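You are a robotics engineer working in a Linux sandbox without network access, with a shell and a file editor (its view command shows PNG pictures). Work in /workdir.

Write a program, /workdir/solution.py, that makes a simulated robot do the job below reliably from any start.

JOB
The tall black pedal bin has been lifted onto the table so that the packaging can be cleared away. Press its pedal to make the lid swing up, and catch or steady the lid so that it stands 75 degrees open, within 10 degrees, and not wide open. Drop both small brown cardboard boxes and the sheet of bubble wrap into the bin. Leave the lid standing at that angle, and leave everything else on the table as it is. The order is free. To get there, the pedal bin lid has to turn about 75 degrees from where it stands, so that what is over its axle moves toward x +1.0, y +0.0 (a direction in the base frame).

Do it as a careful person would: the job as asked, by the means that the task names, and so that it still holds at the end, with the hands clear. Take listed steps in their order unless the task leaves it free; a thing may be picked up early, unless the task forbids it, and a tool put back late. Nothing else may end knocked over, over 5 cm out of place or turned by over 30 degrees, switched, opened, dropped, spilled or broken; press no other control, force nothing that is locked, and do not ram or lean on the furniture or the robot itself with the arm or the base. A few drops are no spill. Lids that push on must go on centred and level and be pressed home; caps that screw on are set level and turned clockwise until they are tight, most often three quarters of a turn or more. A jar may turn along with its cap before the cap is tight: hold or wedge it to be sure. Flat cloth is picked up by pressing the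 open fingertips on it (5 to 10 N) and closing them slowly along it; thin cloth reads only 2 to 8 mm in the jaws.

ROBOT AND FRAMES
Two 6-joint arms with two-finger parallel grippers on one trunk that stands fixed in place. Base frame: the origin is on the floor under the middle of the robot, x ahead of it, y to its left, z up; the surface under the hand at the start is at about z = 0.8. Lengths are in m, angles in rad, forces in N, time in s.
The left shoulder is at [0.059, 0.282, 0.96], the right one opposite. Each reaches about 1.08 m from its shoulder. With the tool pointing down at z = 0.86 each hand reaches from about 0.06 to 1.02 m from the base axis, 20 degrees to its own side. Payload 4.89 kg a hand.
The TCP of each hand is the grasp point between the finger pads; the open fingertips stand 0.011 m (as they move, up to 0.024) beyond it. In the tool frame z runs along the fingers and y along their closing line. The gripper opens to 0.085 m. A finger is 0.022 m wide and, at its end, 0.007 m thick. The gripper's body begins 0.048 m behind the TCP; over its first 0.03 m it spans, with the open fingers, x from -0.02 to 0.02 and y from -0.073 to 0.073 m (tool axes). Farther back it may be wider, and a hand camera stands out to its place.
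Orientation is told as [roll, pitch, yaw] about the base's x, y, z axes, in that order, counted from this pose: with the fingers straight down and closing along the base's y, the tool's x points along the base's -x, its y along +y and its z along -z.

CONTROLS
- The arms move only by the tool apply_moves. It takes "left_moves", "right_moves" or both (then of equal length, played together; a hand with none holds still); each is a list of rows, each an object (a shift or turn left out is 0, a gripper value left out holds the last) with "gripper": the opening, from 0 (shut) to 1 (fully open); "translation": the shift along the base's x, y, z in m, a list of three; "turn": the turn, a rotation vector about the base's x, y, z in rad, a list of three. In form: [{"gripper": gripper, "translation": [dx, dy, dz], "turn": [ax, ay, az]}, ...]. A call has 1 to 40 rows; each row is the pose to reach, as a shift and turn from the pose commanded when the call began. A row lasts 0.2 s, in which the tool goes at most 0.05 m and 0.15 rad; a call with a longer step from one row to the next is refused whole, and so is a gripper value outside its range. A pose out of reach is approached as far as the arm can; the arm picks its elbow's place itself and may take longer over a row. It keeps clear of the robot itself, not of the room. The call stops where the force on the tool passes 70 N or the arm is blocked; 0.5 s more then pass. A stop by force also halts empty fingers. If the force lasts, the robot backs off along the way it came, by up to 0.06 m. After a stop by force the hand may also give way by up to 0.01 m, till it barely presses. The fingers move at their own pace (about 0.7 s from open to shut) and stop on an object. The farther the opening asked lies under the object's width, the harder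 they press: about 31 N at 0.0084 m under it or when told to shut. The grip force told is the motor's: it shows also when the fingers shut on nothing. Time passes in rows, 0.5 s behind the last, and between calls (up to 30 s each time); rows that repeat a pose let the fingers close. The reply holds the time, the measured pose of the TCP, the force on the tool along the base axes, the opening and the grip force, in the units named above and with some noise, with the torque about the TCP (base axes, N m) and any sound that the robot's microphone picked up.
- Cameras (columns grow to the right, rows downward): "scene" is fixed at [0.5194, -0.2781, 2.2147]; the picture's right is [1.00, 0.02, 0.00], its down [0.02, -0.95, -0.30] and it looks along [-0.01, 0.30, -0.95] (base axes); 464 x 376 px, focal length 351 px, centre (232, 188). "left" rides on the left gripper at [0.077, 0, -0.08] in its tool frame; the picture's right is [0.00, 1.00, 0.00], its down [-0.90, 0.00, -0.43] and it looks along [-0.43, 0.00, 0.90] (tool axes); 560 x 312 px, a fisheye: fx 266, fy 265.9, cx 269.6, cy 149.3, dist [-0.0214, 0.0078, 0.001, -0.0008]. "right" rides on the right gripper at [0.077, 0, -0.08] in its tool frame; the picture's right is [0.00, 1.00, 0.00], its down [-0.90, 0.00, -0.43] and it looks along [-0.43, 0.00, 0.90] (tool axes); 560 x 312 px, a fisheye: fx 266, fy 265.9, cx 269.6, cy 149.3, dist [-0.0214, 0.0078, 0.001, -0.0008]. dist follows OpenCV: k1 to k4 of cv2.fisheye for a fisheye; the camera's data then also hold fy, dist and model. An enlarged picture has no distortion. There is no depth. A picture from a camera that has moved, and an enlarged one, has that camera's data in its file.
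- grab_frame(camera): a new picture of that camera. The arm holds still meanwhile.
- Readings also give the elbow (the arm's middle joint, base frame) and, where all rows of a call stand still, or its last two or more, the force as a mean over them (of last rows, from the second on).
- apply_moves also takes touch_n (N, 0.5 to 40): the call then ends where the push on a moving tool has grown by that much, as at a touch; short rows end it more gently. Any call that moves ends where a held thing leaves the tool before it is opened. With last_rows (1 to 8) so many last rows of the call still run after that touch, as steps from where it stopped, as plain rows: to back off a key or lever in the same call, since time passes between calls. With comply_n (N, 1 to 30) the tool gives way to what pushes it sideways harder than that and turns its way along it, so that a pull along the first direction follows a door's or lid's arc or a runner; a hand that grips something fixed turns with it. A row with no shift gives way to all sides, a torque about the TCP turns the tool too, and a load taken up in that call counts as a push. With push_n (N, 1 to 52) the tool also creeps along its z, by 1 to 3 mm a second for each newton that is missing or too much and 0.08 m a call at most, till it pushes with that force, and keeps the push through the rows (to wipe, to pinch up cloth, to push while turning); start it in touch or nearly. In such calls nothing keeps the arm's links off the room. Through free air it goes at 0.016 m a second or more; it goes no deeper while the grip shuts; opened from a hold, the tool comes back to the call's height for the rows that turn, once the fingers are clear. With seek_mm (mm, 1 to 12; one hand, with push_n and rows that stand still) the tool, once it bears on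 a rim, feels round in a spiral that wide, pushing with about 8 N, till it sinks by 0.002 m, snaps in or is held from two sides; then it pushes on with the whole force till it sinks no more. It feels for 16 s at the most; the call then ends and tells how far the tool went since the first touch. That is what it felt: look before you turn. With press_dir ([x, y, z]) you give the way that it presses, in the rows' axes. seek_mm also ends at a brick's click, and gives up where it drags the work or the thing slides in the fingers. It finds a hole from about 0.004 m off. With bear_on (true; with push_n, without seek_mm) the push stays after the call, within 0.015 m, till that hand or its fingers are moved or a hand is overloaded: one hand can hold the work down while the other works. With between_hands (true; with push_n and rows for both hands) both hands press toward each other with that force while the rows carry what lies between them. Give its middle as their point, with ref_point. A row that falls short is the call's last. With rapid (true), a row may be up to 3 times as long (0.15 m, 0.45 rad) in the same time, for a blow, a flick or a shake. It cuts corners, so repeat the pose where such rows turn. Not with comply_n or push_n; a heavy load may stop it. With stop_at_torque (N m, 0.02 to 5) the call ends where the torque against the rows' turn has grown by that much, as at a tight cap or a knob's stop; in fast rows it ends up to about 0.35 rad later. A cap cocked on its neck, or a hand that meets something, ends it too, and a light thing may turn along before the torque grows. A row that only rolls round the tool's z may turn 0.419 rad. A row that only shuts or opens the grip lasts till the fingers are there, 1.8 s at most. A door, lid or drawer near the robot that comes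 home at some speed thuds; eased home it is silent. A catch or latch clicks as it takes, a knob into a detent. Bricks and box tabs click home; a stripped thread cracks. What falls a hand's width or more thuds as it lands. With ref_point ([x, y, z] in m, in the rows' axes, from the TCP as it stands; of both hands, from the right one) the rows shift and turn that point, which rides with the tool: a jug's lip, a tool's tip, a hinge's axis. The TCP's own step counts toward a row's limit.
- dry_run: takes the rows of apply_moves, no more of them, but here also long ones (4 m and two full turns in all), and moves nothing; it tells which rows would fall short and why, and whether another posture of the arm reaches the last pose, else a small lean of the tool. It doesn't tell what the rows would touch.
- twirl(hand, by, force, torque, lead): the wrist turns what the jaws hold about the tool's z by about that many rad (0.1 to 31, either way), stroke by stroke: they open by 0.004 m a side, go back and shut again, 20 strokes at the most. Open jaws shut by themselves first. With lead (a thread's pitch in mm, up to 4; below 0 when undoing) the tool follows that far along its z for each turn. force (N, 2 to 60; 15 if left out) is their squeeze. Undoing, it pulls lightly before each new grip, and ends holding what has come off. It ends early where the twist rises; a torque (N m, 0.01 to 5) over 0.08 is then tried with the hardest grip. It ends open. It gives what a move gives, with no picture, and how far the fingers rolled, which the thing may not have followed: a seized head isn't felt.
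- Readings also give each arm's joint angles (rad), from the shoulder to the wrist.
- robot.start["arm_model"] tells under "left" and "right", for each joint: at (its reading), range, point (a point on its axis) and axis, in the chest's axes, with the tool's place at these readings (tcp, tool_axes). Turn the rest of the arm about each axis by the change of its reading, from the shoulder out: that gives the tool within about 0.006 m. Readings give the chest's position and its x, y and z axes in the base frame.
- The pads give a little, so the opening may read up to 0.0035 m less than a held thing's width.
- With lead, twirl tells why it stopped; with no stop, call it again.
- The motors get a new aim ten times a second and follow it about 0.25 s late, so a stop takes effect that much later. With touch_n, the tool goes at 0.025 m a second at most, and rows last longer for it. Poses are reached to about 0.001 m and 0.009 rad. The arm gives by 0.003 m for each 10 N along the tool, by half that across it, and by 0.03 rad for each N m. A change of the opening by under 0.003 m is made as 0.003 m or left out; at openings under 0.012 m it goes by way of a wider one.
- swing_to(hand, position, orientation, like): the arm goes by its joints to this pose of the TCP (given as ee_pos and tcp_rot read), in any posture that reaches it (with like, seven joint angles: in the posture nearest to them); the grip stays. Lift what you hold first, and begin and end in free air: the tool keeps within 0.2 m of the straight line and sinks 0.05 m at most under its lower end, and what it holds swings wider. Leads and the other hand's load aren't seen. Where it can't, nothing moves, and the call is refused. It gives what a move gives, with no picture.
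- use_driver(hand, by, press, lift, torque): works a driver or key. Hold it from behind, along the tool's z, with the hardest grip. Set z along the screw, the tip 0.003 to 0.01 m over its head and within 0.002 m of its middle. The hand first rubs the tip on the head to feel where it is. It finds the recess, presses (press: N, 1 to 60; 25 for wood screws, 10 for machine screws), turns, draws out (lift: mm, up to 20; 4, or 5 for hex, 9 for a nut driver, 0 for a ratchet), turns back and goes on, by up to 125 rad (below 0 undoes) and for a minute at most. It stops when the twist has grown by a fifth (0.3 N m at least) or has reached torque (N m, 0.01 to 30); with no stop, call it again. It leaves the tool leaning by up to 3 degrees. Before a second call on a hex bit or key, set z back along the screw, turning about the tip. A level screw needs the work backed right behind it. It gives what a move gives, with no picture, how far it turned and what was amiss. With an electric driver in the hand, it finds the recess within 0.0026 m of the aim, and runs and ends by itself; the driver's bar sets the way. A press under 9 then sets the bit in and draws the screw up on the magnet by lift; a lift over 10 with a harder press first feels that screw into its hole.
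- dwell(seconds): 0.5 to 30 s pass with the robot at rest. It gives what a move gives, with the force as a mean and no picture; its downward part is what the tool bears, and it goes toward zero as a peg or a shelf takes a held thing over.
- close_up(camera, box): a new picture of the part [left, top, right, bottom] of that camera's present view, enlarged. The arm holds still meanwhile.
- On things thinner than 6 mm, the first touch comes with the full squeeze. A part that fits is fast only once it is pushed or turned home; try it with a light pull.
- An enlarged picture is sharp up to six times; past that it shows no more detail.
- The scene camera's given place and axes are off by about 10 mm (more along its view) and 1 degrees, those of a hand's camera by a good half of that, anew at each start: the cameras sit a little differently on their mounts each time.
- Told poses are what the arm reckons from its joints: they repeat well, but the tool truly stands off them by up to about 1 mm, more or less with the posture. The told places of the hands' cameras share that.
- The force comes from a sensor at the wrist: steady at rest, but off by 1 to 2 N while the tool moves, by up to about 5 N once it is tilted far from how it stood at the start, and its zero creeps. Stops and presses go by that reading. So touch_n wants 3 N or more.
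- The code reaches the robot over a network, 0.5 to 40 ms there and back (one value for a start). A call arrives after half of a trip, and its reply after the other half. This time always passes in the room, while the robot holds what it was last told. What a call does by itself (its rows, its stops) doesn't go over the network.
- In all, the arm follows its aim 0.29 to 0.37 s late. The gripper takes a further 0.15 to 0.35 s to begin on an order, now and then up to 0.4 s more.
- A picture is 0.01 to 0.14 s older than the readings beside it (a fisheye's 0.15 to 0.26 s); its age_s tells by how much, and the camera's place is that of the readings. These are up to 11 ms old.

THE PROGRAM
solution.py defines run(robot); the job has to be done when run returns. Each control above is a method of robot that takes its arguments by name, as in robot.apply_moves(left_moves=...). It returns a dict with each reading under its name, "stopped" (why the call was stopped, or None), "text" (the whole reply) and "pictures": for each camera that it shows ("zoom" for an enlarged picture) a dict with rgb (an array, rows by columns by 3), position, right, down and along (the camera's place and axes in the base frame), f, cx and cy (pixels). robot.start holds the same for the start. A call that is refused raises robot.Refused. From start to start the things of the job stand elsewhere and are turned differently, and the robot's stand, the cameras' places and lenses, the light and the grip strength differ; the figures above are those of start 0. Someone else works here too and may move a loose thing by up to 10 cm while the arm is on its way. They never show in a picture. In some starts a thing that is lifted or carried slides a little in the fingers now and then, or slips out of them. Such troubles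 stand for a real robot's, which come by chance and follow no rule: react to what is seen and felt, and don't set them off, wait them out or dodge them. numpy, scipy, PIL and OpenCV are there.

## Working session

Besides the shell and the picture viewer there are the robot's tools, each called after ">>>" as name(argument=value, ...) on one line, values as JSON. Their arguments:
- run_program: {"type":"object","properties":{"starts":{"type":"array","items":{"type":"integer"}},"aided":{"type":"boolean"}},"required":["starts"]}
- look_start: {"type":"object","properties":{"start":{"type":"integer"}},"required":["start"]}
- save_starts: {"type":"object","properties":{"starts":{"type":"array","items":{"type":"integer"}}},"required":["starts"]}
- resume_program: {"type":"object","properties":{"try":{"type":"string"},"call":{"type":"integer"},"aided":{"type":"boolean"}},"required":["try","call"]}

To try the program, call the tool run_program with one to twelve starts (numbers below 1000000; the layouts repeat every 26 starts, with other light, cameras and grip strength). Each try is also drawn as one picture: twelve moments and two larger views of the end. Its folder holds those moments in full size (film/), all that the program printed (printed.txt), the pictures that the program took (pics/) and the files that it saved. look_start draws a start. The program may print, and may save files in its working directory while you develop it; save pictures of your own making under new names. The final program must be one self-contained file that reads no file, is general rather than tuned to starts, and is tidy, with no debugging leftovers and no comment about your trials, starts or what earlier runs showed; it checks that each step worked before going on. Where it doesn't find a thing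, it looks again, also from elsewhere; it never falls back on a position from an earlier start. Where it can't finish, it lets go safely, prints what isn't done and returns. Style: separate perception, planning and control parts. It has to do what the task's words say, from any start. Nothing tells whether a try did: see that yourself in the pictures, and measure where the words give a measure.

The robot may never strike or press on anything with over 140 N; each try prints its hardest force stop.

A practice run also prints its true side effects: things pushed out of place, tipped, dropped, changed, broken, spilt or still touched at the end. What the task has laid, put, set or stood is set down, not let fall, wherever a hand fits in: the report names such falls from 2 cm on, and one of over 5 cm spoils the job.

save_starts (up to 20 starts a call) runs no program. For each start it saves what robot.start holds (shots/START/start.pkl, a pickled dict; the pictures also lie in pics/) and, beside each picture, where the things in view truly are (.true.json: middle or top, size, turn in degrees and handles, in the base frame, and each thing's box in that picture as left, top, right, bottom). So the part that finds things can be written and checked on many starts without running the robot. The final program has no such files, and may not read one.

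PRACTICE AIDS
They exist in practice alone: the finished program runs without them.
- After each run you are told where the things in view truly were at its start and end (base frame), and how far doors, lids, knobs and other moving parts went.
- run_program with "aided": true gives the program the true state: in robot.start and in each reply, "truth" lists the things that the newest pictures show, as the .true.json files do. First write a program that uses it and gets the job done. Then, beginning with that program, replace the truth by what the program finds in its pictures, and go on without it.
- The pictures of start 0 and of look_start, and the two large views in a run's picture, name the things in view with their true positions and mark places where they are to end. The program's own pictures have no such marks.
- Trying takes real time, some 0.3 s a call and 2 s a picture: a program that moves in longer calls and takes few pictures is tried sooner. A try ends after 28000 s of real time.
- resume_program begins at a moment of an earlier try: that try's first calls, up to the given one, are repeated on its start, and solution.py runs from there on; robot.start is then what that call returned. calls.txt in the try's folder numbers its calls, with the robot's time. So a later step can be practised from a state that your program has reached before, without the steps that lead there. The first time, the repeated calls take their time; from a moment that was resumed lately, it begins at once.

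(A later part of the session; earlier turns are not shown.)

View /workdir/dev/m_a.png

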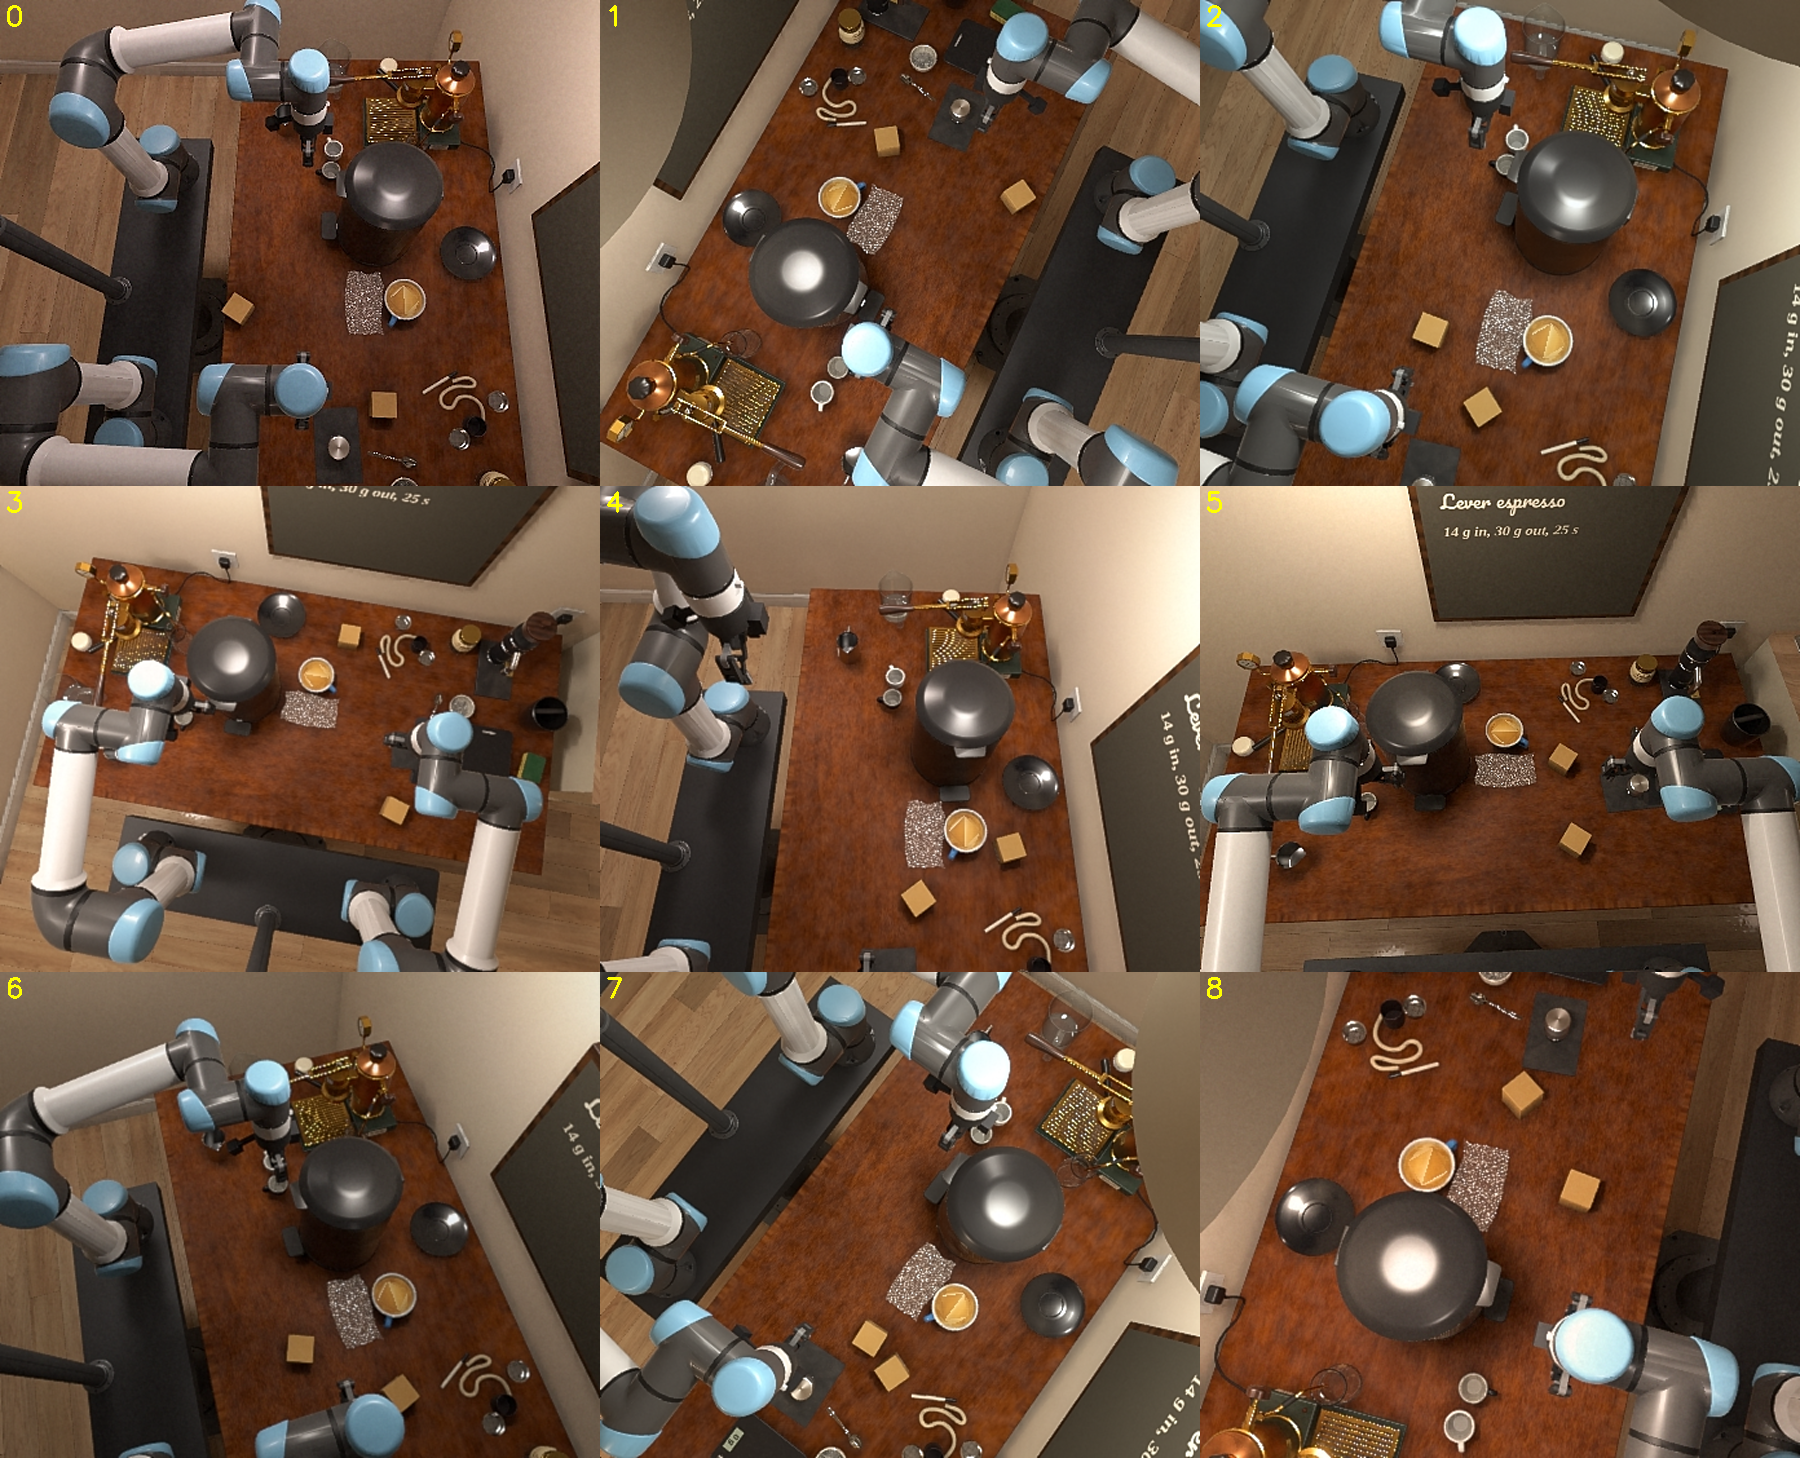

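View /workdir/dev/m_b.png

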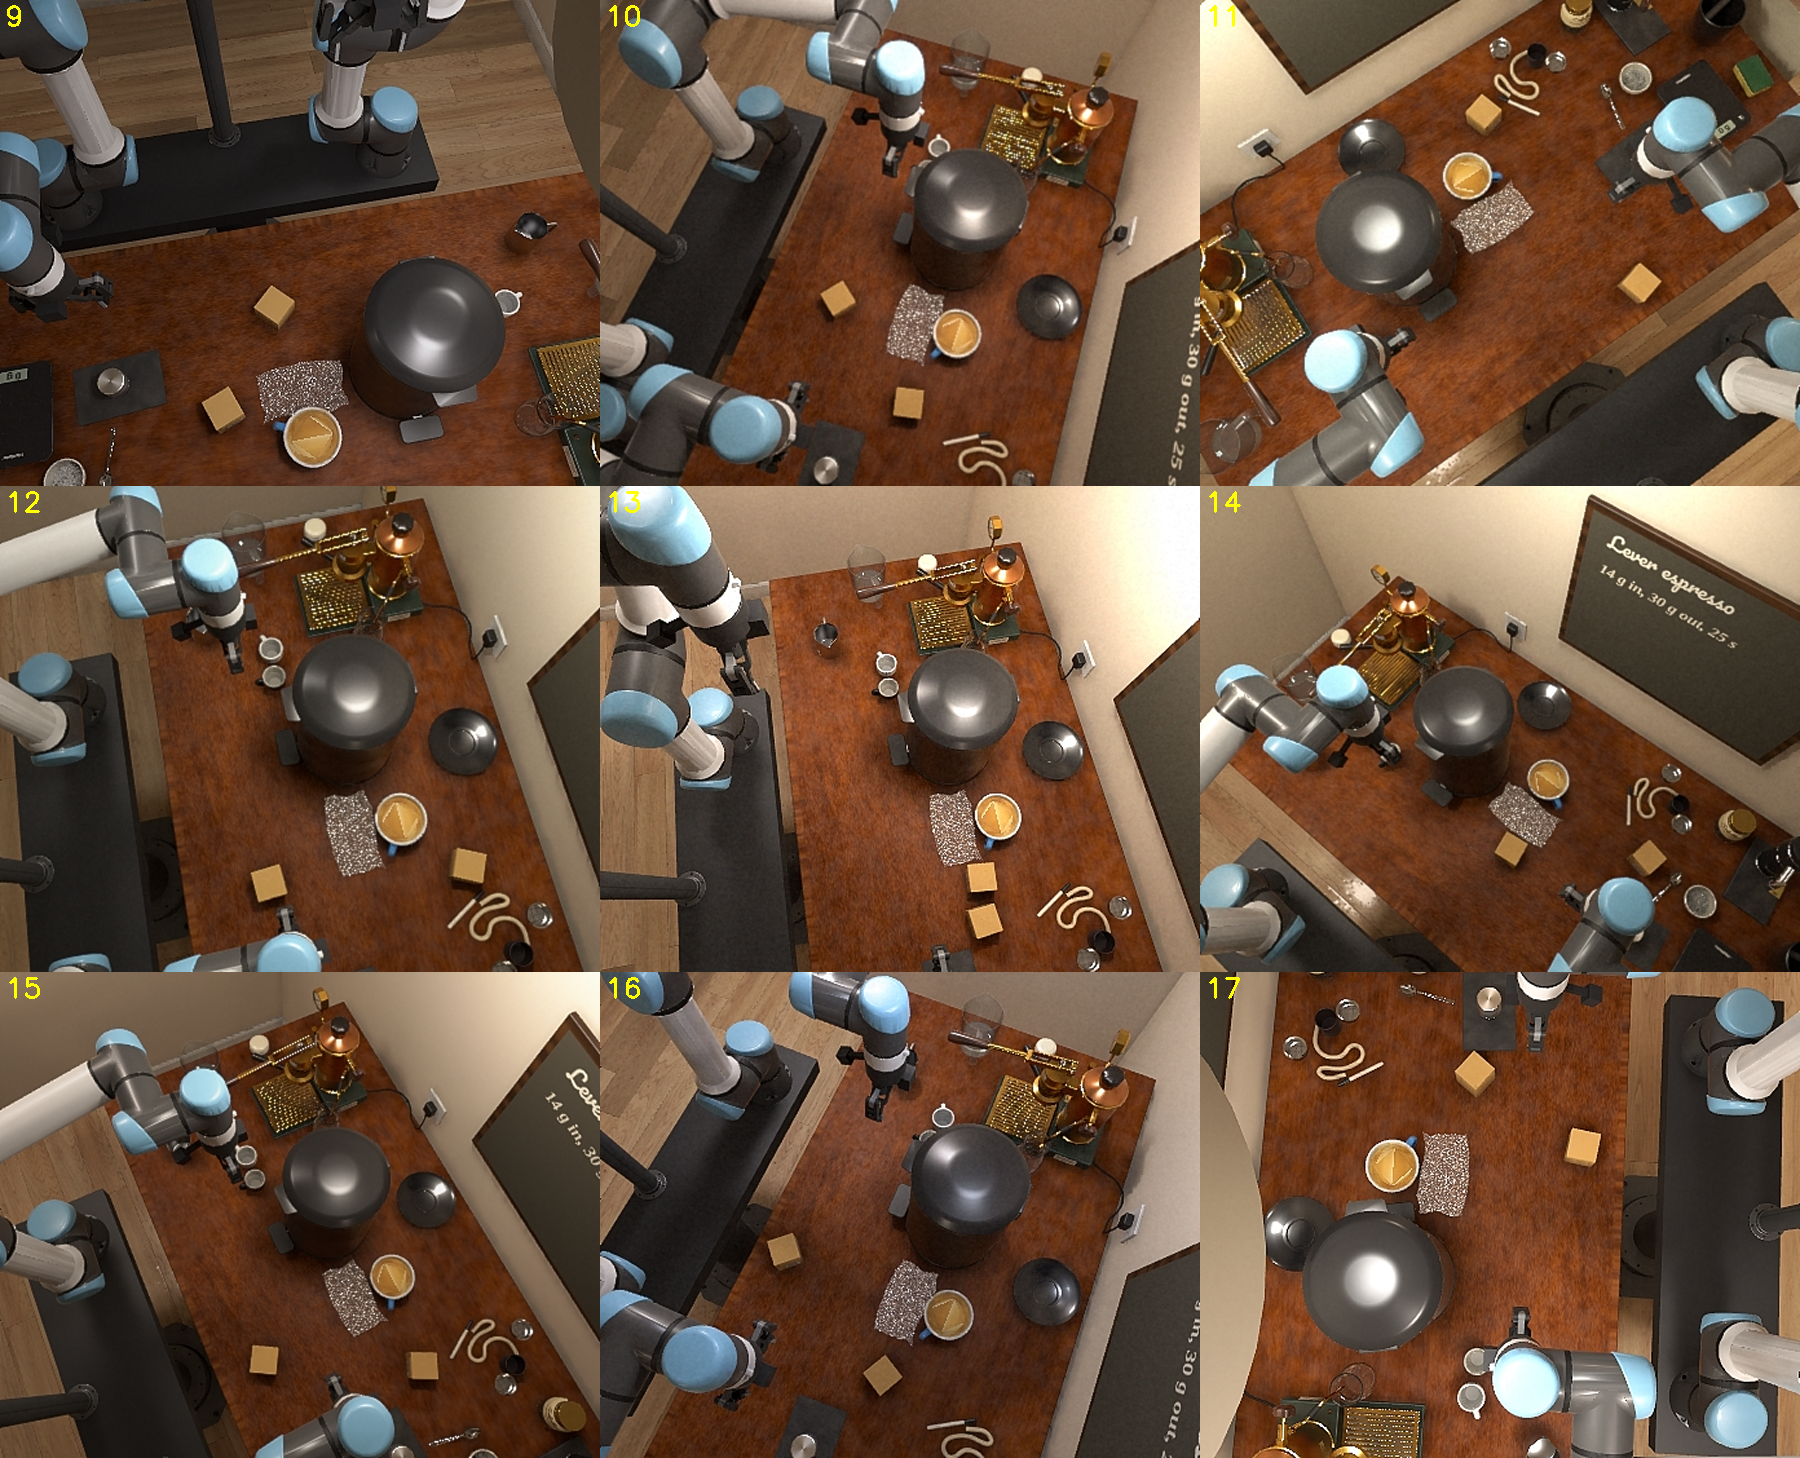

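View /workdir/dev/m_c.png

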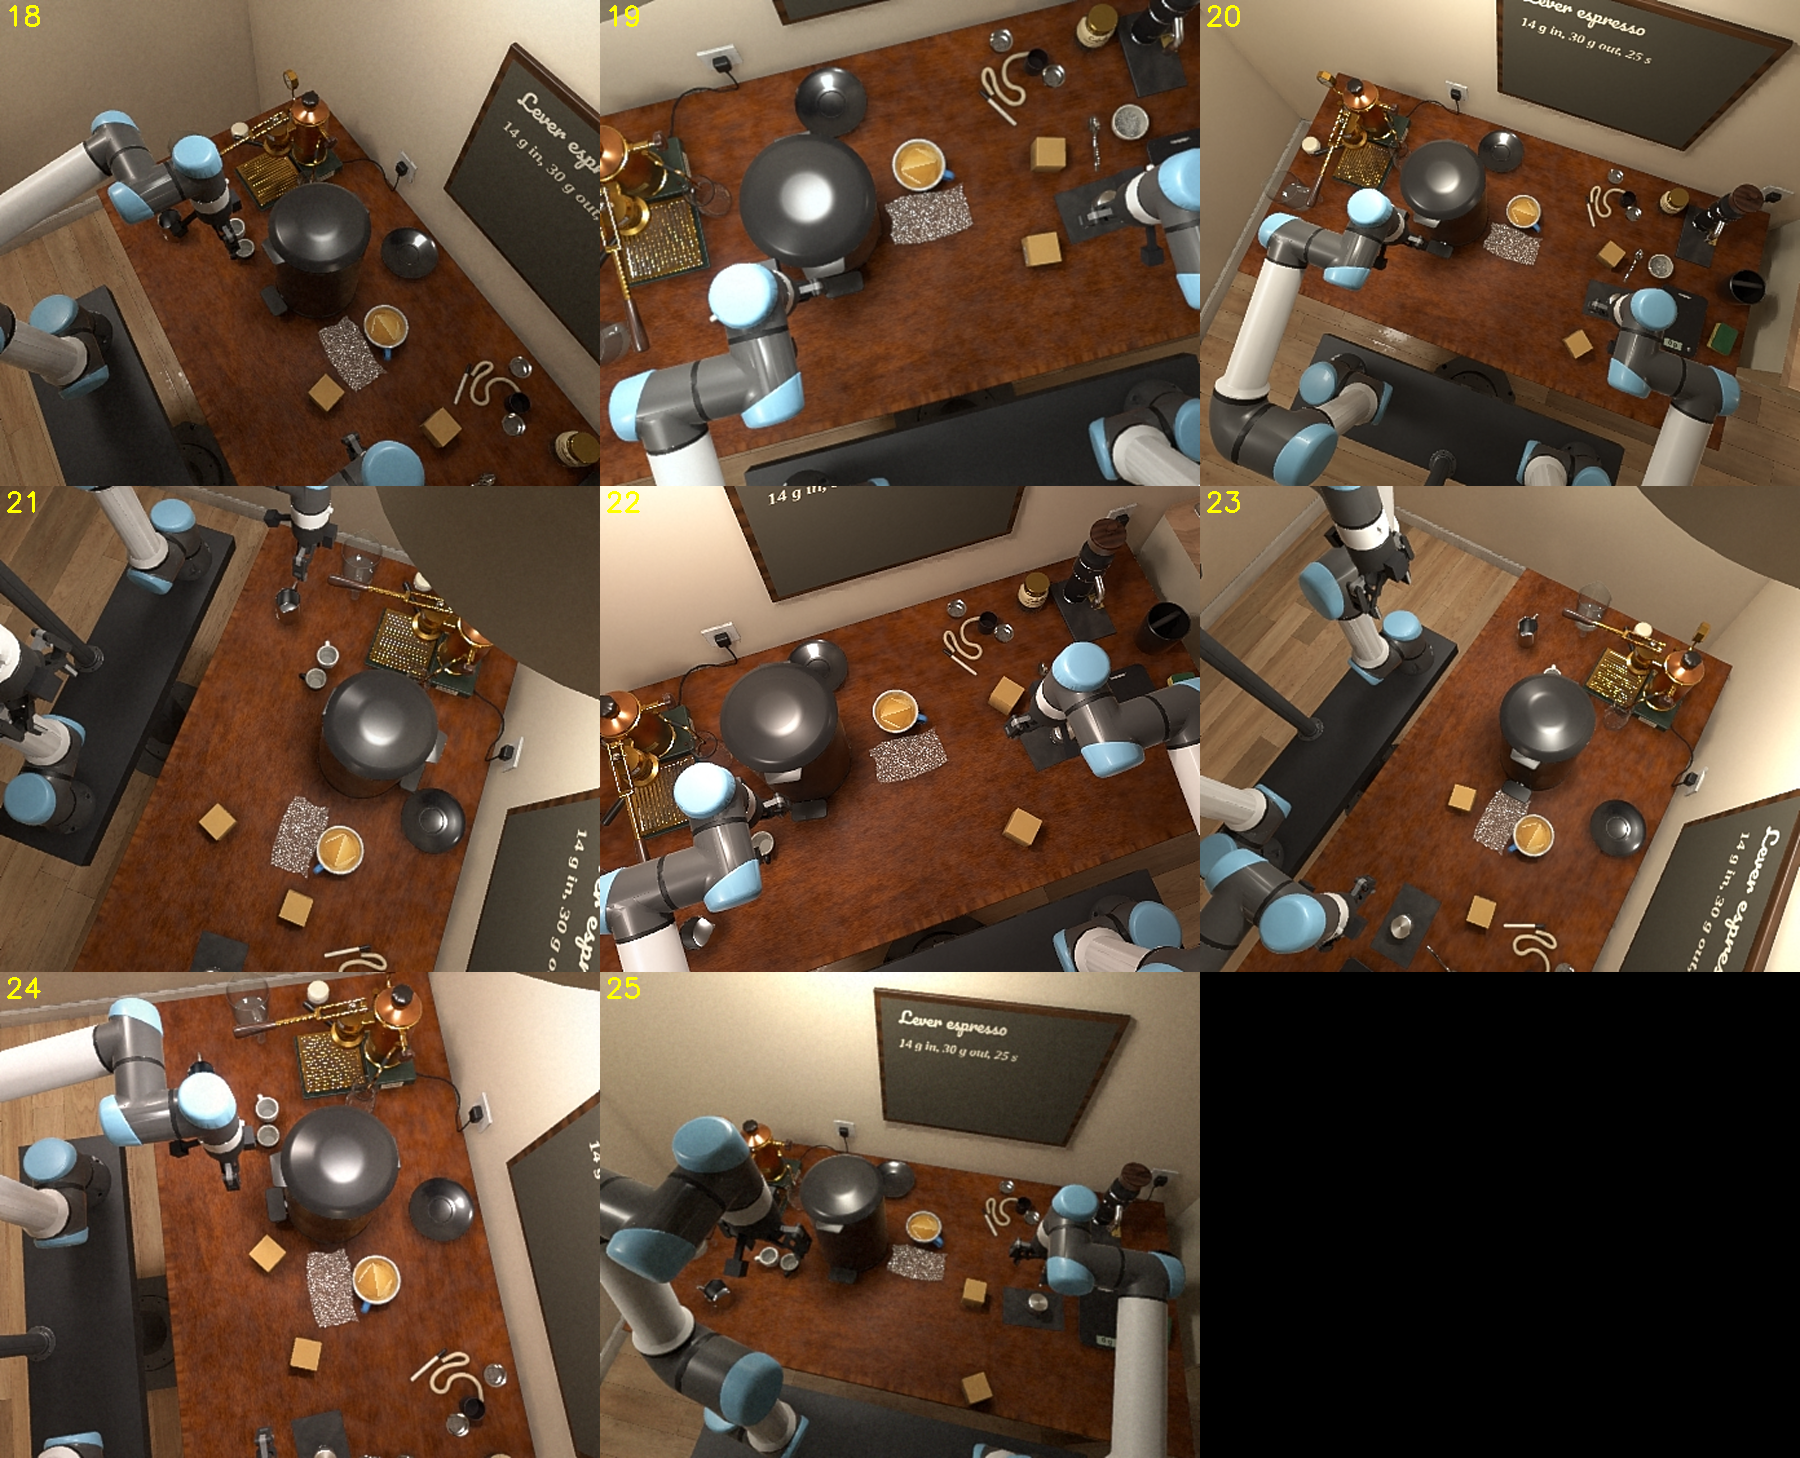

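```bash
cd /workdir; cat > dev/truth.py <<'E'
import json,pickle,numpy as np
def T(s):
    out={}
    for c in ('left','right','scene'):
        for t in json.load(open(f'/workdir/shots/{s}/pics/000_{c}.true.json'))['things']: out[t['name']]=t
    return out
if __name__=='__main__':
  for s in range(26):
    t=T(s); d=pickle.load(open(f'shots/{s}/start.pkl','rb'))
    b=t['pedal bin']
    print(s,'bin',b['centre'],b['yaw'],b['size'],'ped',t.get('pedal',{}).get('handles'),'L',d['left_ee_pos'],'R',d['right_ee_pos'], d['chest position'])
    for n in ('tamper box','basket box'):
        x=t.get(n,{}); print('    ',n,x.get('centre'),x.get('yaw'),x.get('size'),end='')
    print('\n     wrap',t.get('bubble wrap',{}).get('corners'), 'cam',d['pictures']['scene']['position'],d['pictures']['scene']['f'])
E
python3 dev/truth.py
```

```text
0 bin [0.73, 0.22, 0.972] -90.0 [0.25, 0.25, 0.345] ped [[0.577, 0.22, 0.844]] L [0.5129, 0.2819, 1.2302] R [0.5131, -0.282, 1.2293] [-0.0001, -0.0, 0.96]
     tamper box [0.737, -0.317, 0.834] 180.0 [0.068, 0.066, 0.068]     basket box [0.308, -0.055, 0.832] 59.0 [0.068, 0.068, 0.064]
     wrap [[0.753, -0.12, 0.803], [0.745, 0.079, 0.803], [0.645, 0.078, 0.809], [0.647, -0.117, 0.809]] cam [ 0.5194 -0.2781  2.2147] 351.0
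1 bin [0.73, 0.22, 0.972] -90.0 [0.25, 0.25, 0.345] ped [[0.577, 0.22, 0.844]] L [0.5128, 0.2821, 1.2295] R [0.5126, -0.2816, 1.2289] [0.0001, 0.0, 0.9599]
     tamper box [0.766, -0.246, 0.834] 35.0 [0.068, 0.066, 0.068]     basket box [0.338, -0.266, 0.832] 150.0 [0.068, 0.068, 0.064]
     wrap [[0.753, -0.12, 0.803], [0.745, 0.079, 0.803], [0.645, 0.078, 0.809], [0.647, -0.117, 0.809]] cam [0.4842 0.2218 2.2267] 373.3
2 bin [0.72, 0.231, 0.972] -95.0 [0.25, 0.25, 0.345] ped [[0.568, 0.245, 0.844]] L [0.5126, 0.2818, 1.2292] R [0.5121, -0.282, 1.2294] [-0.0001, 0.0, 0.9601]
     tamper box [0.643, -0.263, 0.834] 138.0 [0.068, 0.066, 0.068]     basket box [0.467, -0.12, 0.832] 84.0 [0.068, 0.068, 0.064]
     wrap [[0.703, -0.17, 0.803], [0.695, 0.029, 0.803], [0.595, 0.028, 0.809], [0.597, -0.167, 0.809]] cam [ 0.6686 -0.1732  2.1602] 402.1
3 bin [0.68, 0.22, 0.972] -90.0 [0.25, 0.25, 0.345] ped [[0.527, 0.22, 0.844]] L [0.5129, 0.2821, 1.2292] R [0.513, -0.2821, 1.2295] [0.0, -0.0001, 0.9598]
     tamper box [0.924, -0.112, 0.834] 89.0 [0.068, 0.066, 0.068]     basket box [0.344, -0.359, 0.832] 73.0 [0.068, 0.068, 0.064]
     wrap [[0.703, -0.12, 0.803], [0.695, 0.079, 0.803], [0.595, 0.078, 0.809], [0.597, -0.117, 0.809]] cam [ 0.3789 -0.0253  2.2263] 314.8
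4 bin [0.723, 0.346, 0.972] 4.0 [0.25, 0.25, 0.345] ped [[0.732, 0.193, 0.844]] L [0.3019, 0.2435, 1.5134] R [0.5133, -0.2816, 1.2292] [-0.0, 0.0, 0.9598]
     tamper box [0.885, 0.038, 0.834] 15.0 [0.068, 0.066, 0.068]     basket box [0.623, -0.103, 0.832] -144.0 [0.068, 0.068, 0.064]
     wrap [[0.703, -0.02, 0.803], [0.695, 0.179, 0.803], [0.595, 0.178, 0.809], [0.597, -0.017, 0.809]] cam [ 0.5483 -0.155   2.1623] 346.7
5 bin [0.73, 0.22, 0.972] -90.0 [0.25, 0.25, 0.345] ped [[0.577, 0.22, 0.844]] L [0.5129, 0.2821, 1.2295] R [0.513, -0.2826, 1.2298] [-0.0001, -0.0, 0.96]
     tamper box [0.709, -0.204, 0.834] -127.0 [0.068, 0.066, 0.068]     basket box [0.451, -0.214, 0.832] -126.0 [0.068, 0.068, 0.064]
     wrap [[0.753, -0.12, 0.803], [0.745, 0.079, 0.803], [0.645, 0.078, 0.809], [0.647, -0.117, 0.809]] cam [0.2    0.0266 2.139 ] 331.2
6 bin [0.68, 0.22, 0.972] -90.0 [0.25, 0.25, 0.345] ped [[0.527, 0.22, 0.844]] L [0.5128, 0.2821, 1.2288] R [0.513, -0.2819, 1.2297] [0.0002, -0.0, 0.96]
     tamper box [0.688, -0.266, 0.834] -69.0 [0.068, 0.066, 0.068]     basket box [0.468, -0.087, 0.832] -20.0 [0.068, 0.068, 0.064]
     wrap [[0.703, -0.12, 0.803], [0.695, 0.079, 0.803], [0.595, 0.078, 0.809], [0.597, -0.117, 0.809]] cam [ 0.4325 -0.2134  2.162 ] 368.4
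7 bin [0.68, 0.22, 0.972] -90.0 [0.25, 0.25, 0.345] ped [[0.527, 0.22, 0.844]] L [0.5128, 0.282, 1.2293] R [0.5129, -0.2818, 1.2296] [-0.0, -0.0002, 0.9601]
     tamper box [0.726, -0.257, 0.834] -108.0 [0.068, 0.066, 0.068]     basket box [0.626, -0.222, 0.832] -176.0 [0.068, 0.068, 0.064]
     wrap [[0.703, -0.12, 0.803], [0.695, 0.079, 0.803], [0.595, 0.078, 0.809], [0.597, -0.117, 0.809]] cam [ 0.5986 -0.0142  2.195 ] 384.5
8 bin [0.78, 0.22, 0.972] -90.0 [0.25, 0.25, 0.345] ped [[0.627, 0.22, 0.844]] L [0.5125, 0.2819, 1.2293] R [0.5129, -0.2822, 1.2305] [-0.0002, -0.0, 0.9599]
     tamper box [0.696, -0.242, 0.834] 145.0 [0.068, 0.066, 0.068]     basket box [0.519, -0.055, 0.832] 83.0 [0.068, 0.068, 0.064]
     wrap [[0.803, -0.12, 0.803], [0.795, 0.079, 0.803], [0.695, 0.078, 0.809], [0.697, -0.117, 0.809]] cam [0.6147 0.2863 2.1576] 476.0
9 bin [0.632, 0.318, 0.972] 90.0 [0.25, 0.25, 0.345] ped [[0.785, 0.317, 0.844]] L [0.3121, 0.2293, 1.5132] R [0.5124, -0.2819, 1.2298] [-0.0001, -0.0001, 0.9601]
     tamper box [0.662, -0.098, 0.834] -159.0 [0.068, 0.066, 0.068]     basket box [0.451, 0.051, 0.832] 44.0 [0.068, 0.068, 0.064]
     wrap [[0.703, -0.02, 0.803], [0.695, 0.179, 0.803], [0.595, 0.178, 0.809], [0.597, -0.017, 0.809]] cam [0.8633 0.0212 2.1263] 442.7
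10 bin [0.68, 0.27, 0.972] -90.0 [0.25, 0.25, 0.345] ped [[0.527, 0.27, 0.844]] L [0.5128, 0.282, 1.2293] R [0.5124, -0.2816, 1.2293] [-0.0001, 0.0001, 0.96]
     tamper box [0.695, -0.171, 0.834] -168.0 [0.068, 0.066, 0.068]     basket box [0.432, 0.016, 0.832] -128.0 [0.068, 0.068, 0.064]
     wrap [[0.703, -0.07, 0.803], [0.695, 0.129, 0.803], [0.595, 0.128, 0.809], [0.597, -0.067, 0.809]] cam [ 0.6766 -0.1989  2.1456] 381.8
11 bin [0.73, 0.17, 0.972] -90.0 [0.25, 0.25, 0.345] ped [[0.577, 0.17, 0.844]] L [0.5125, 0.2818, 1.2301] R [0.5131, -0.2821, 1.2297] [-0.0, 0.0, 0.9601]
     tamper box [0.929, -0.201, 0.834] 15.0 [0.068, 0.066, 0.068]     basket box [0.343, -0.272, 0.832] 104.0 [0.068, 0.068, 0.064]
     wrap [[0.753, -0.17, 0.803], [0.745, 0.029, 0.803], [0.645, 0.028, 0.809], [0.647, -0.167, 0.809]] cam [0.3962 0.0996 2.2625] 438.2
12 bin [0.73, 0.17, 0.972] -90.0 [0.25, 0.25, 0.345] ped [[0.577, 0.17, 0.844]] L [0.5127, 0.282, 1.2295] R [0.5127, -0.2819, 1.2297] [0.0001, 0.0, 0.96]
     tamper box [0.934, -0.207, 0.834] 155.0 [0.068, 0.066, 0.068]     basket box [0.471, -0.146, 0.832] -176.0 [0.068, 0.068, 0.064]
     wrap [[0.753, -0.17, 0.803], [0.745, 0.029, 0.803], [0.645, 0.028, 0.809], [0.647, -0.167, 0.809]] cam [ 0.5526 -0.2203  2.2195] 445.7
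13 bin [0.68, 0.27, 0.972] -90.0 [0.25, 0.25, 0.345] ped [[0.527, 0.27, 0.844]] L [0.3026, 0.2424, 1.5134] R [0.5125, -0.2819, 1.2293] [-0.0001, -0.0001, 0.9599]
     tamper box [0.663, -0.215, 0.834] -174.0 [0.068, 0.066, 0.068]     basket box [0.68, -0.112, 0.832] -6.0 [0.068, 0.068, 0.064]
     wrap [[0.703, -0.07, 0.803], [0.695, 0.129, 0.803], [0.595, 0.128, 0.809], [0.597, -0.067, 0.809]] cam [ 0.4672 -0.1204  2.1584] 368.7
14 bin [0.73, 0.22, 0.972] -90.0 [0.25, 0.25, 0.345] ped [[0.577, 0.22, 0.844]] L [0.5127, 0.2819, 1.2297] R [0.5128, -0.2819, 1.2297] [0.0001, -0.0001, 0.9597]
     tamper box [0.798, -0.37, 0.834] -14.0 [0.068, 0.066, 0.068]     basket box [0.582, -0.054, 0.832] -173.0 [0.068, 0.068, 0.064]
     wrap [[0.753, -0.12, 0.803], [0.745, 0.079, 0.803], [0.645, 0.078, 0.809], [0.647, -0.117, 0.809]] cam [ 0.3696 -0.1645  2.1985] 374.8
15 bin [0.73, 0.17, 0.972] -90.0 [0.25, 0.25, 0.345] ped [[0.577, 0.17, 0.844]] L [0.5129, 0.2818, 1.2299] R [0.5127, -0.2819, 1.2299] [0.0001, -0.0, 0.9601]
     tamper box [0.77, -0.311, 0.834] -26.0 [0.068, 0.066, 0.068]     basket box [0.399, -0.116, 0.832] -31.0 [0.068, 0.068, 0.064]
     wrap [[0.753, -0.17, 0.803], [0.745, 0.029, 0.803], [0.645, 0.028, 0.809], [0.647, -0.167, 0.809]] cam [ 0.4612 -0.1703  2.2307] 389.1
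16 bin [0.73, 0.22, 0.972] -90.0 [0.25, 0.25, 0.345] ped [[0.577, 0.22, 0.844]] L [0.5127, 0.2818, 1.2295] R [0.5126, -0.2825, 1.2297] [0.0002, 0.0002, 0.96]
     tamper box [0.713, -0.213, 0.834] -118.0 [0.068, 0.066, 0.068]     basket box [0.356, -0.029, 0.832] 133.0 [0.068, 0.068, 0.064]
     wrap [[0.753, -0.12, 0.803], [0.745, 0.079, 0.803], [0.645, 0.078, 0.809], [0.647, -0.117, 0.809]] cam [ 0.7372 -0.2085  2.157 ] 398.3
17 bin [0.773, 0.184, 0.972] 10.0 [0.25, 0.25, 0.345] ped [[0.799, 0.033, 0.844]] L [0.5127, 0.2818, 1.2293] R [0.5128, -0.2816, 1.2285] [0.0002, -0.0001, 0.9599]
     tamper box [0.632, -0.307, 0.834] 52.0 [0.068, 0.066, 0.068]     basket box [0.37, -0.146, 0.832] 81.0 [0.068, 0.068, 0.064]
     wrap [[0.753, -0.17, 0.803], [0.745, 0.029, 0.803], [0.645, 0.028, 0.809], [0.647, -0.167, 0.809]] cam [0.5469 0.142  2.2037] 462.0
18 bin [0.73, 0.22, 0.972] -90.0 [0.25, 0.25, 0.345] ped [[0.577, 0.22, 0.844]] L [0.5128, 0.2816, 1.2292] R [0.5125, -0.2816, 1.2297] [0.0, -0.0001, 0.9601]
     tamper box [0.778, -0.308, 0.834] -173.0 [0.068, 0.066, 0.068]     basket box [0.57, -0.083, 0.832] -165.0 [0.068, 0.068, 0.064]
     wrap [[0.753, -0.12, 0.803], [0.745, 0.079, 0.803], [0.645, 0.078, 0.809], [0.647, -0.117, 0.809]] cam [ 0.406  -0.2425  2.1641] 365.3
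19 bin [0.68, 0.22, 0.972] -90.0 [0.25, 0.25, 0.345] ped [[0.527, 0.22, 0.844]] L [0.5129, 0.2822, 1.2296] R [0.5127, -0.2821, 1.2293] [0.0002, 0.0001, 0.9599]
     tamper box [0.711, -0.329, 0.834] 165.0 [0.068, 0.066, 0.068]     basket box [0.495, -0.252, 0.832] -96.0 [0.068, 0.068, 0.064]
     wrap [[0.703, -0.12, 0.803], [0.695, 0.079, 0.803], [0.595, 0.078, 0.809], [0.597, -0.117, 0.809]] cam [0.4567 0.1117 2.2093] 446.6
20 bin [0.73, 0.27, 0.972] -90.0 [0.25, 0.25, 0.345] ped [[0.577, 0.27, 0.844]] L [0.5127, 0.282, 1.2296] R [0.5128, -0.2817, 1.2298] [-0.0001, -0.0002, 0.96]
     tamper box [0.767, -0.314, 0.834] -111.0 [0.068, 0.066, 0.068]     basket box [0.432, -0.295, 0.832] 50.0 [0.068, 0.068, 0.064]
     wrap [[0.753, -0.07, 0.803], [0.745, 0.129, 0.803], [0.645, 0.128, 0.809], [0.647, -0.067, 0.809]] cam [ 0.3867 -0.0287  2.2505] 305.8
21 bin [0.781, 0.002, 0.972] 86.0 [0.25, 0.25, 0.345] ped [[0.934, -0.009, 0.844]] L [0.5134, 0.2823, 1.2294] R [0.3056, -0.2392, 1.5132] [-0.0001, -0.0, 0.9599]
     tamper box [0.749, -0.444, 0.834] -1.0 [0.068, 0.066, 0.068]     basket box [0.477, -0.313, 0.832] -24.0 [0.068, 0.068, 0.064]
     wrap [[0.753, -0.37, 0.803], [0.745, -0.171, 0.803], [0.645, -0.172, 0.809], [0.647, -0.368, 0.809]] cam [ 0.7116 -0.3266  2.189 ] 378.4
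22 bin [0.728, 0.198, 0.972] -101.0 [0.25, 0.25, 0.345] ped [[0.578, 0.227, 0.844]] L [0.5128, 0.282, 1.2296] R [0.5127, -0.2822, 1.2296] [-0.0, -0.0, 0.9601]
     tamper box [0.712, -0.378, 0.834] 36.0 [0.068, 0.066, 0.068]     basket box [0.362, -0.279, 0.832] 132.0 [0.068, 0.068, 0.064]
     wrap [[0.703, -0.17, 0.803], [0.695, 0.029, 0.803], [0.595, 0.028, 0.809], [0.597, -0.167, 0.809]] cam [0.282  0.0786 2.2246] 415.8
23 bin [0.634, 0.326, 0.972] 3.0 [0.25, 0.25, 0.345] ped [[0.642, 0.173, 0.844]] L [0.3027, 0.2426, 1.5134] R [0.513, -0.2818, 1.2292] [-0.0001, -0.0, 0.96]
     tamper box [0.734, -0.181, 0.834] -78.0 [0.068, 0.066, 0.068]     basket box [0.508, 0.067, 0.832] 14.0 [0.068, 0.068, 0.064]
     wrap [[0.703, -0.02, 0.803], [0.695, 0.179, 0.803], [0.595, 0.178, 0.809], [0.597, -0.017, 0.809]] cam [ 0.7341 -0.0836  2.1624] 319.2
24 bin [0.73, 0.27, 0.972] -90.0 [0.25, 0.25, 0.345] ped [[0.577, 0.27, 0.844]] L [0.5131, 0.282, 1.23] R [0.5128, -0.2816, 1.2296] [-0.0001, 0.0001, 0.9599]
     tamper box [0.602, -0.125, 0.834] 70.0 [0.068, 0.066, 0.068]     basket box [0.541, 0.139, 0.832] -141.0 [0.068, 0.068, 0.064]
     wrap [[0.753, -0.07, 0.803], [0.745, 0.129, 0.803], [0.645, 0.128, 0.809], [0.647, -0.067, 0.809]] cam [ 0.6059 -0.0354  2.1711] 401.9
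25 bin [0.68, 0.27, 0.972] -90.0 [0.25, 0.25, 0.345] ped [[0.527, 0.27, 0.844]] L [0.3092, 0.2346, 1.5131] R [0.5128, -0.2818, 1.2296] [0.0002, -0.0, 0.9601]
     tamper box [0.559, -0.177, 0.834] 177.0 [0.068, 0.066, 0.068]     basket box [0.265, -0.219, 0.832] -61.0 [0.068, 0.068, 0.064]
     wrap [[0.703, -0.07, 0.803], [0.695, 0.129, 0.803], [0.595, 0.128, 0.809], [0.597, -0.067, 0.809]] cam [ 0.0522 -0.0611  2.1674] 322.4
```

```bash
cd /workdir; python3 - <<'E'
import sys; sys.path.insert(0,'dev')
from truth import T
import json
for s in (4,9,17,21,23):
    t=T(s); print(s)
    for n in t:
        x=dict(t[n]); x.pop('box',None)
        if s==4 or n in('pedal','pedal bin lid','espresso cup','brew lever'): print('  ',json.dumps(x))
import collections
c=collections.Counter()
for s in range(26): c.update(T(s).keys())
print(c)
E
cat > solution.py <<'E'
import numpy as np
def run(robot):
    print(robot.start['text'])
    print([t['name'] for t in robot.start['truth']] if isinstance(robot.start['truth'],list) else robot.start['truth'])
    p=robot.start['pictures']['scene']
    r=robot.close_up(camera='scene',box=[230,90,370,220])
    print(r['text'], r.keys(), {k:(v.shape if hasattr(v,'shape') and v.size>9 else v) for k,v in r['pictures']['zoom'].items()})
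    r=robot.close_up(camera='scene',box=[250,200,340,270])
    r=robot.close_up(camera='left',box=[130,60,370,312])
    print(r['text'], r.keys(), {k:(v.shape if hasattr(v,'shape') and v.size>9 else v) for k,v in r['pictures']['zoom'].items()})
    r=robot.apply_moves(left_moves=[{'translation':[-0.04*i,0,0]} for i in range(1,4)])
    print(r['text'], r.keys(), r['pictures'].keys())
    r=robot.dry_run(left_moves=[{'translation':[0.1,0,-0.3]},{'translation':[0.8,0,-0.3]}])
    print(r)
    r=robot.grab_frame(camera='left')
    print(r['text'], r.keys(), r['pictures'].keys())
    print([m for m in dir(robot) if not m.startswith('_')])
E
```

```text
4
   {"name": "pedal", "centre": [0.732, 0.196, 0.839], "handles": [[0.732, 0.193, 0.844]], "moves": "turns", "axis": [1.0, 0.06, 0.0], "pivot": [0.717, 0.441, 0.836], "now": -0.0, "shut_open": [0.0, 6.0]}
   {"name": "pedal bin lid", "centre": [0.723, 0.345, 1.163], "handles": [[0.731, 0.209, 1.151]], "moves": "turns", "axis": [-1.0, -0.06, 0.0], "pivot": [0.715, 0.471, 1.149], "now": -0.0, "shut_open": [0.0, 94.0]}
   {"name": "tamper box", "centre": [0.885, 0.038, 0.834], "size": [0.068, 0.066, 0.068], "yaw": 15.0, "tilt": 0, "foot_top_z": [0.8, 0.868]}
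   {"name": "pedal bin", "centre": [0.723, 0.346, 0.972], "size": [0.25, 0.25, 0.345], "yaw": 4.0, "tilt": 0, "foot_top_z": [0.8, 1.145]}
   {"name": "bubble wrap", "centre": [0.644, 0.081, 0.803], "corners": [[0.703, -0.02, 0.803], [0.695, 0.179, 0.803], [0.595, 0.178, 0.809], [0.597, -0.017, 0.809]], "top_z": 0.809, "own_corners": [[0.595, 0.178, 0.809], [0.597, -0.017, 0.809], [0.703, -0.02, 0.803], [0.695, 0.179, 0.803]], "lies_open": 1.0}
   {"name": "basket box", "centre": [0.623, -0.103, 0.832], "size": [0.068, 0.068, 0.064], "yaw": -144.0, "tilt": 0, "foot_top_z": [0.8, 0.864]}
   {"name": "tamper cap", "centre": [0.56, -0.33, 0.858], "size": [0.058, 0.057, 0.026], "yaw": -90.0, "tilt": 0, "foot_top_z": [0.845, 0.871]}
   {"name": "coffee tamper", "centre": [0.56, -0.33, 0.831], "size": [0.058, 0.058, 0.05], "yaw": -90.0, "tilt": 0, "foot_top_z": [0.806, 0.856]}
   {"name": "basket box lid", "centre": [0.626, -0.107, 0.864], "handles": [[0.643, -0.13, 0.866]], "moves": "turns", "axis": [-0.8, -0.59, 0.0], "pivot": [0.603, -0.076, 0.865], "now": -0.0, "shut_open": [0.0, 150.0]}
   {"name": "tamping mat", "centre": [0.56, -0.33, 0.803], "size": [0.2, 0.13, 0.006], "yaw": -86.0, "tilt": 0, "foot_top_z": [0.8, 0.806]}
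9
   {"name": "pedal", "centre": [0.782, 0.317, 0.839], "handles": [[0.785, 0.317, 0.844]], "moves": "turns", "axis": [0.01, 1.0, 0.0], "pivot": [0.537, 0.319, 0.836], "now": -0.0, "shut_open": [0.0, 6.0]}
   {"name": "pedal bin lid", "centre": [0.633, 0.318, 1.163], "handles": [[0.769, 0.317, 1.151]], "moves": "turns", "axis": [-0.01, -1.0, 0.0], "pivot": [0.507, 0.319, 1.149], "now": -0.0, "shut_open": [0.0, 94.0]}
17
   {"name": "pedal", "centre": [0.798, 0.036, 0.839], "handles": [[0.799, 0.033, 0.844]], "moves": "turns", "axis": [0.99, 0.17, 0.0], "pivot": [0.757, 0.278, 0.836], "now": -0.0, "shut_open": [0.0, 6.0]}
   {"name": "pedal bin lid", "centre": [0.773, 0.183, 1.163], "handles": [[0.796, 0.049, 1.151]], "moves": "turns", "axis": [-0.99, -0.17, 0.0], "pivot": [0.752, 0.307, 1.149], "now": -0.0, "shut_open": [0.0, 94.0]}
   {"name": "brew lever", "centre": [0.647, 0.57, 1.048], "handles": [[0.587, 0.57, 1.04]], "moves": "turns", "axis": [0.0, 1.0, 0.0], "pivot": [0.859, 0.57, 1.078], "now": -0.0, "shut_open": [0.0, 62.0]}
   {"name": "espresso cup", "centre": [0.59, 0.45, 0.828], "size": [0.084, 0.06, 0.056], "yaw": 110.0, "tilt": 0, "foot_top_z": [0.8, 0.856], "handles": [[0.577, 0.486, 0.837]]}
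21
   {"name": "pedal", "centre": [0.931, -0.008, 0.839], "handles": [[0.934, -0.009, 0.844]], "moves": "turns", "axis": [0.07, 1.0, 0.0], "pivot": [0.686, 0.008, 0.836], "now": -0.0, "shut_open": [0.0, 6.0]}
   {"name": "pedal bin lid", "centre": [0.782, 0.002, 1.163], "handles": [[0.918, -0.008, 1.151]], "moves": "turns", "axis": [-0.07, -1.0, 0.0], "pivot": [0.656, 0.01, 1.149], "now": -0.0, "shut_open": [0.0, 94.0]}
   {"name": "brew lever", "centre": [0.647, 0.37, 1.048], "handles": [[0.587, 0.37, 1.04]], "moves": "turns", "axis": [0.0, 1.0, 0.0], "pivot": [0.859, 0.37, 1.078], "now": -0.0, "shut_open": [0.0, 62.0]}
   {"name": "espresso cup", "centre": [0.575, 0.16, 0.828], "size": [0.084, 0.06, 0.056], "yaw": 180.0, "tilt": 0, "foot_top_z": [0.8, 0.856], "handles": [[0.537, 0.16, 0.837]]}
23
   {"name": "pedal", "centre": [0.642, 0.176, 0.839], "handles": [[0.642, 0.173, 0.844]], "moves": "turns", "axis": [1.0, 0.05, 0.0], "pivot": [0.629, 0.421, 0.836], "now": -0.0, "shut_open": [0.0, 6.0]}
   {"name": "pedal bin lid", "centre": [0.634, 0.325, 1.163], "handles": [[0.641, 0.189, 1.151]], "moves": "turns", "axis": [-1.0, -0.05, 0.0], "pivot": [0.627, 0.451, 1.149], "now": -0.0, "shut_open": [0.0, 94.0]}
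Counter({'pedal': 26, 'pedal bin lid': 26, 'tamper box': 26, 'pedal bin': 26, 'bubble wrap': 26, 'basket box': 26, 'tamper cap': 25, 'brew lever': 21, 'espresso cup': 21, 'coffee tamper': 20, 'basket box lid': 20, 'tamper box lid': 19, 'tamping mat': 8, 'piston rod': 3, 'milk pitcher': 1, 'portafilter': 1, 'measuring jug': 1})
```

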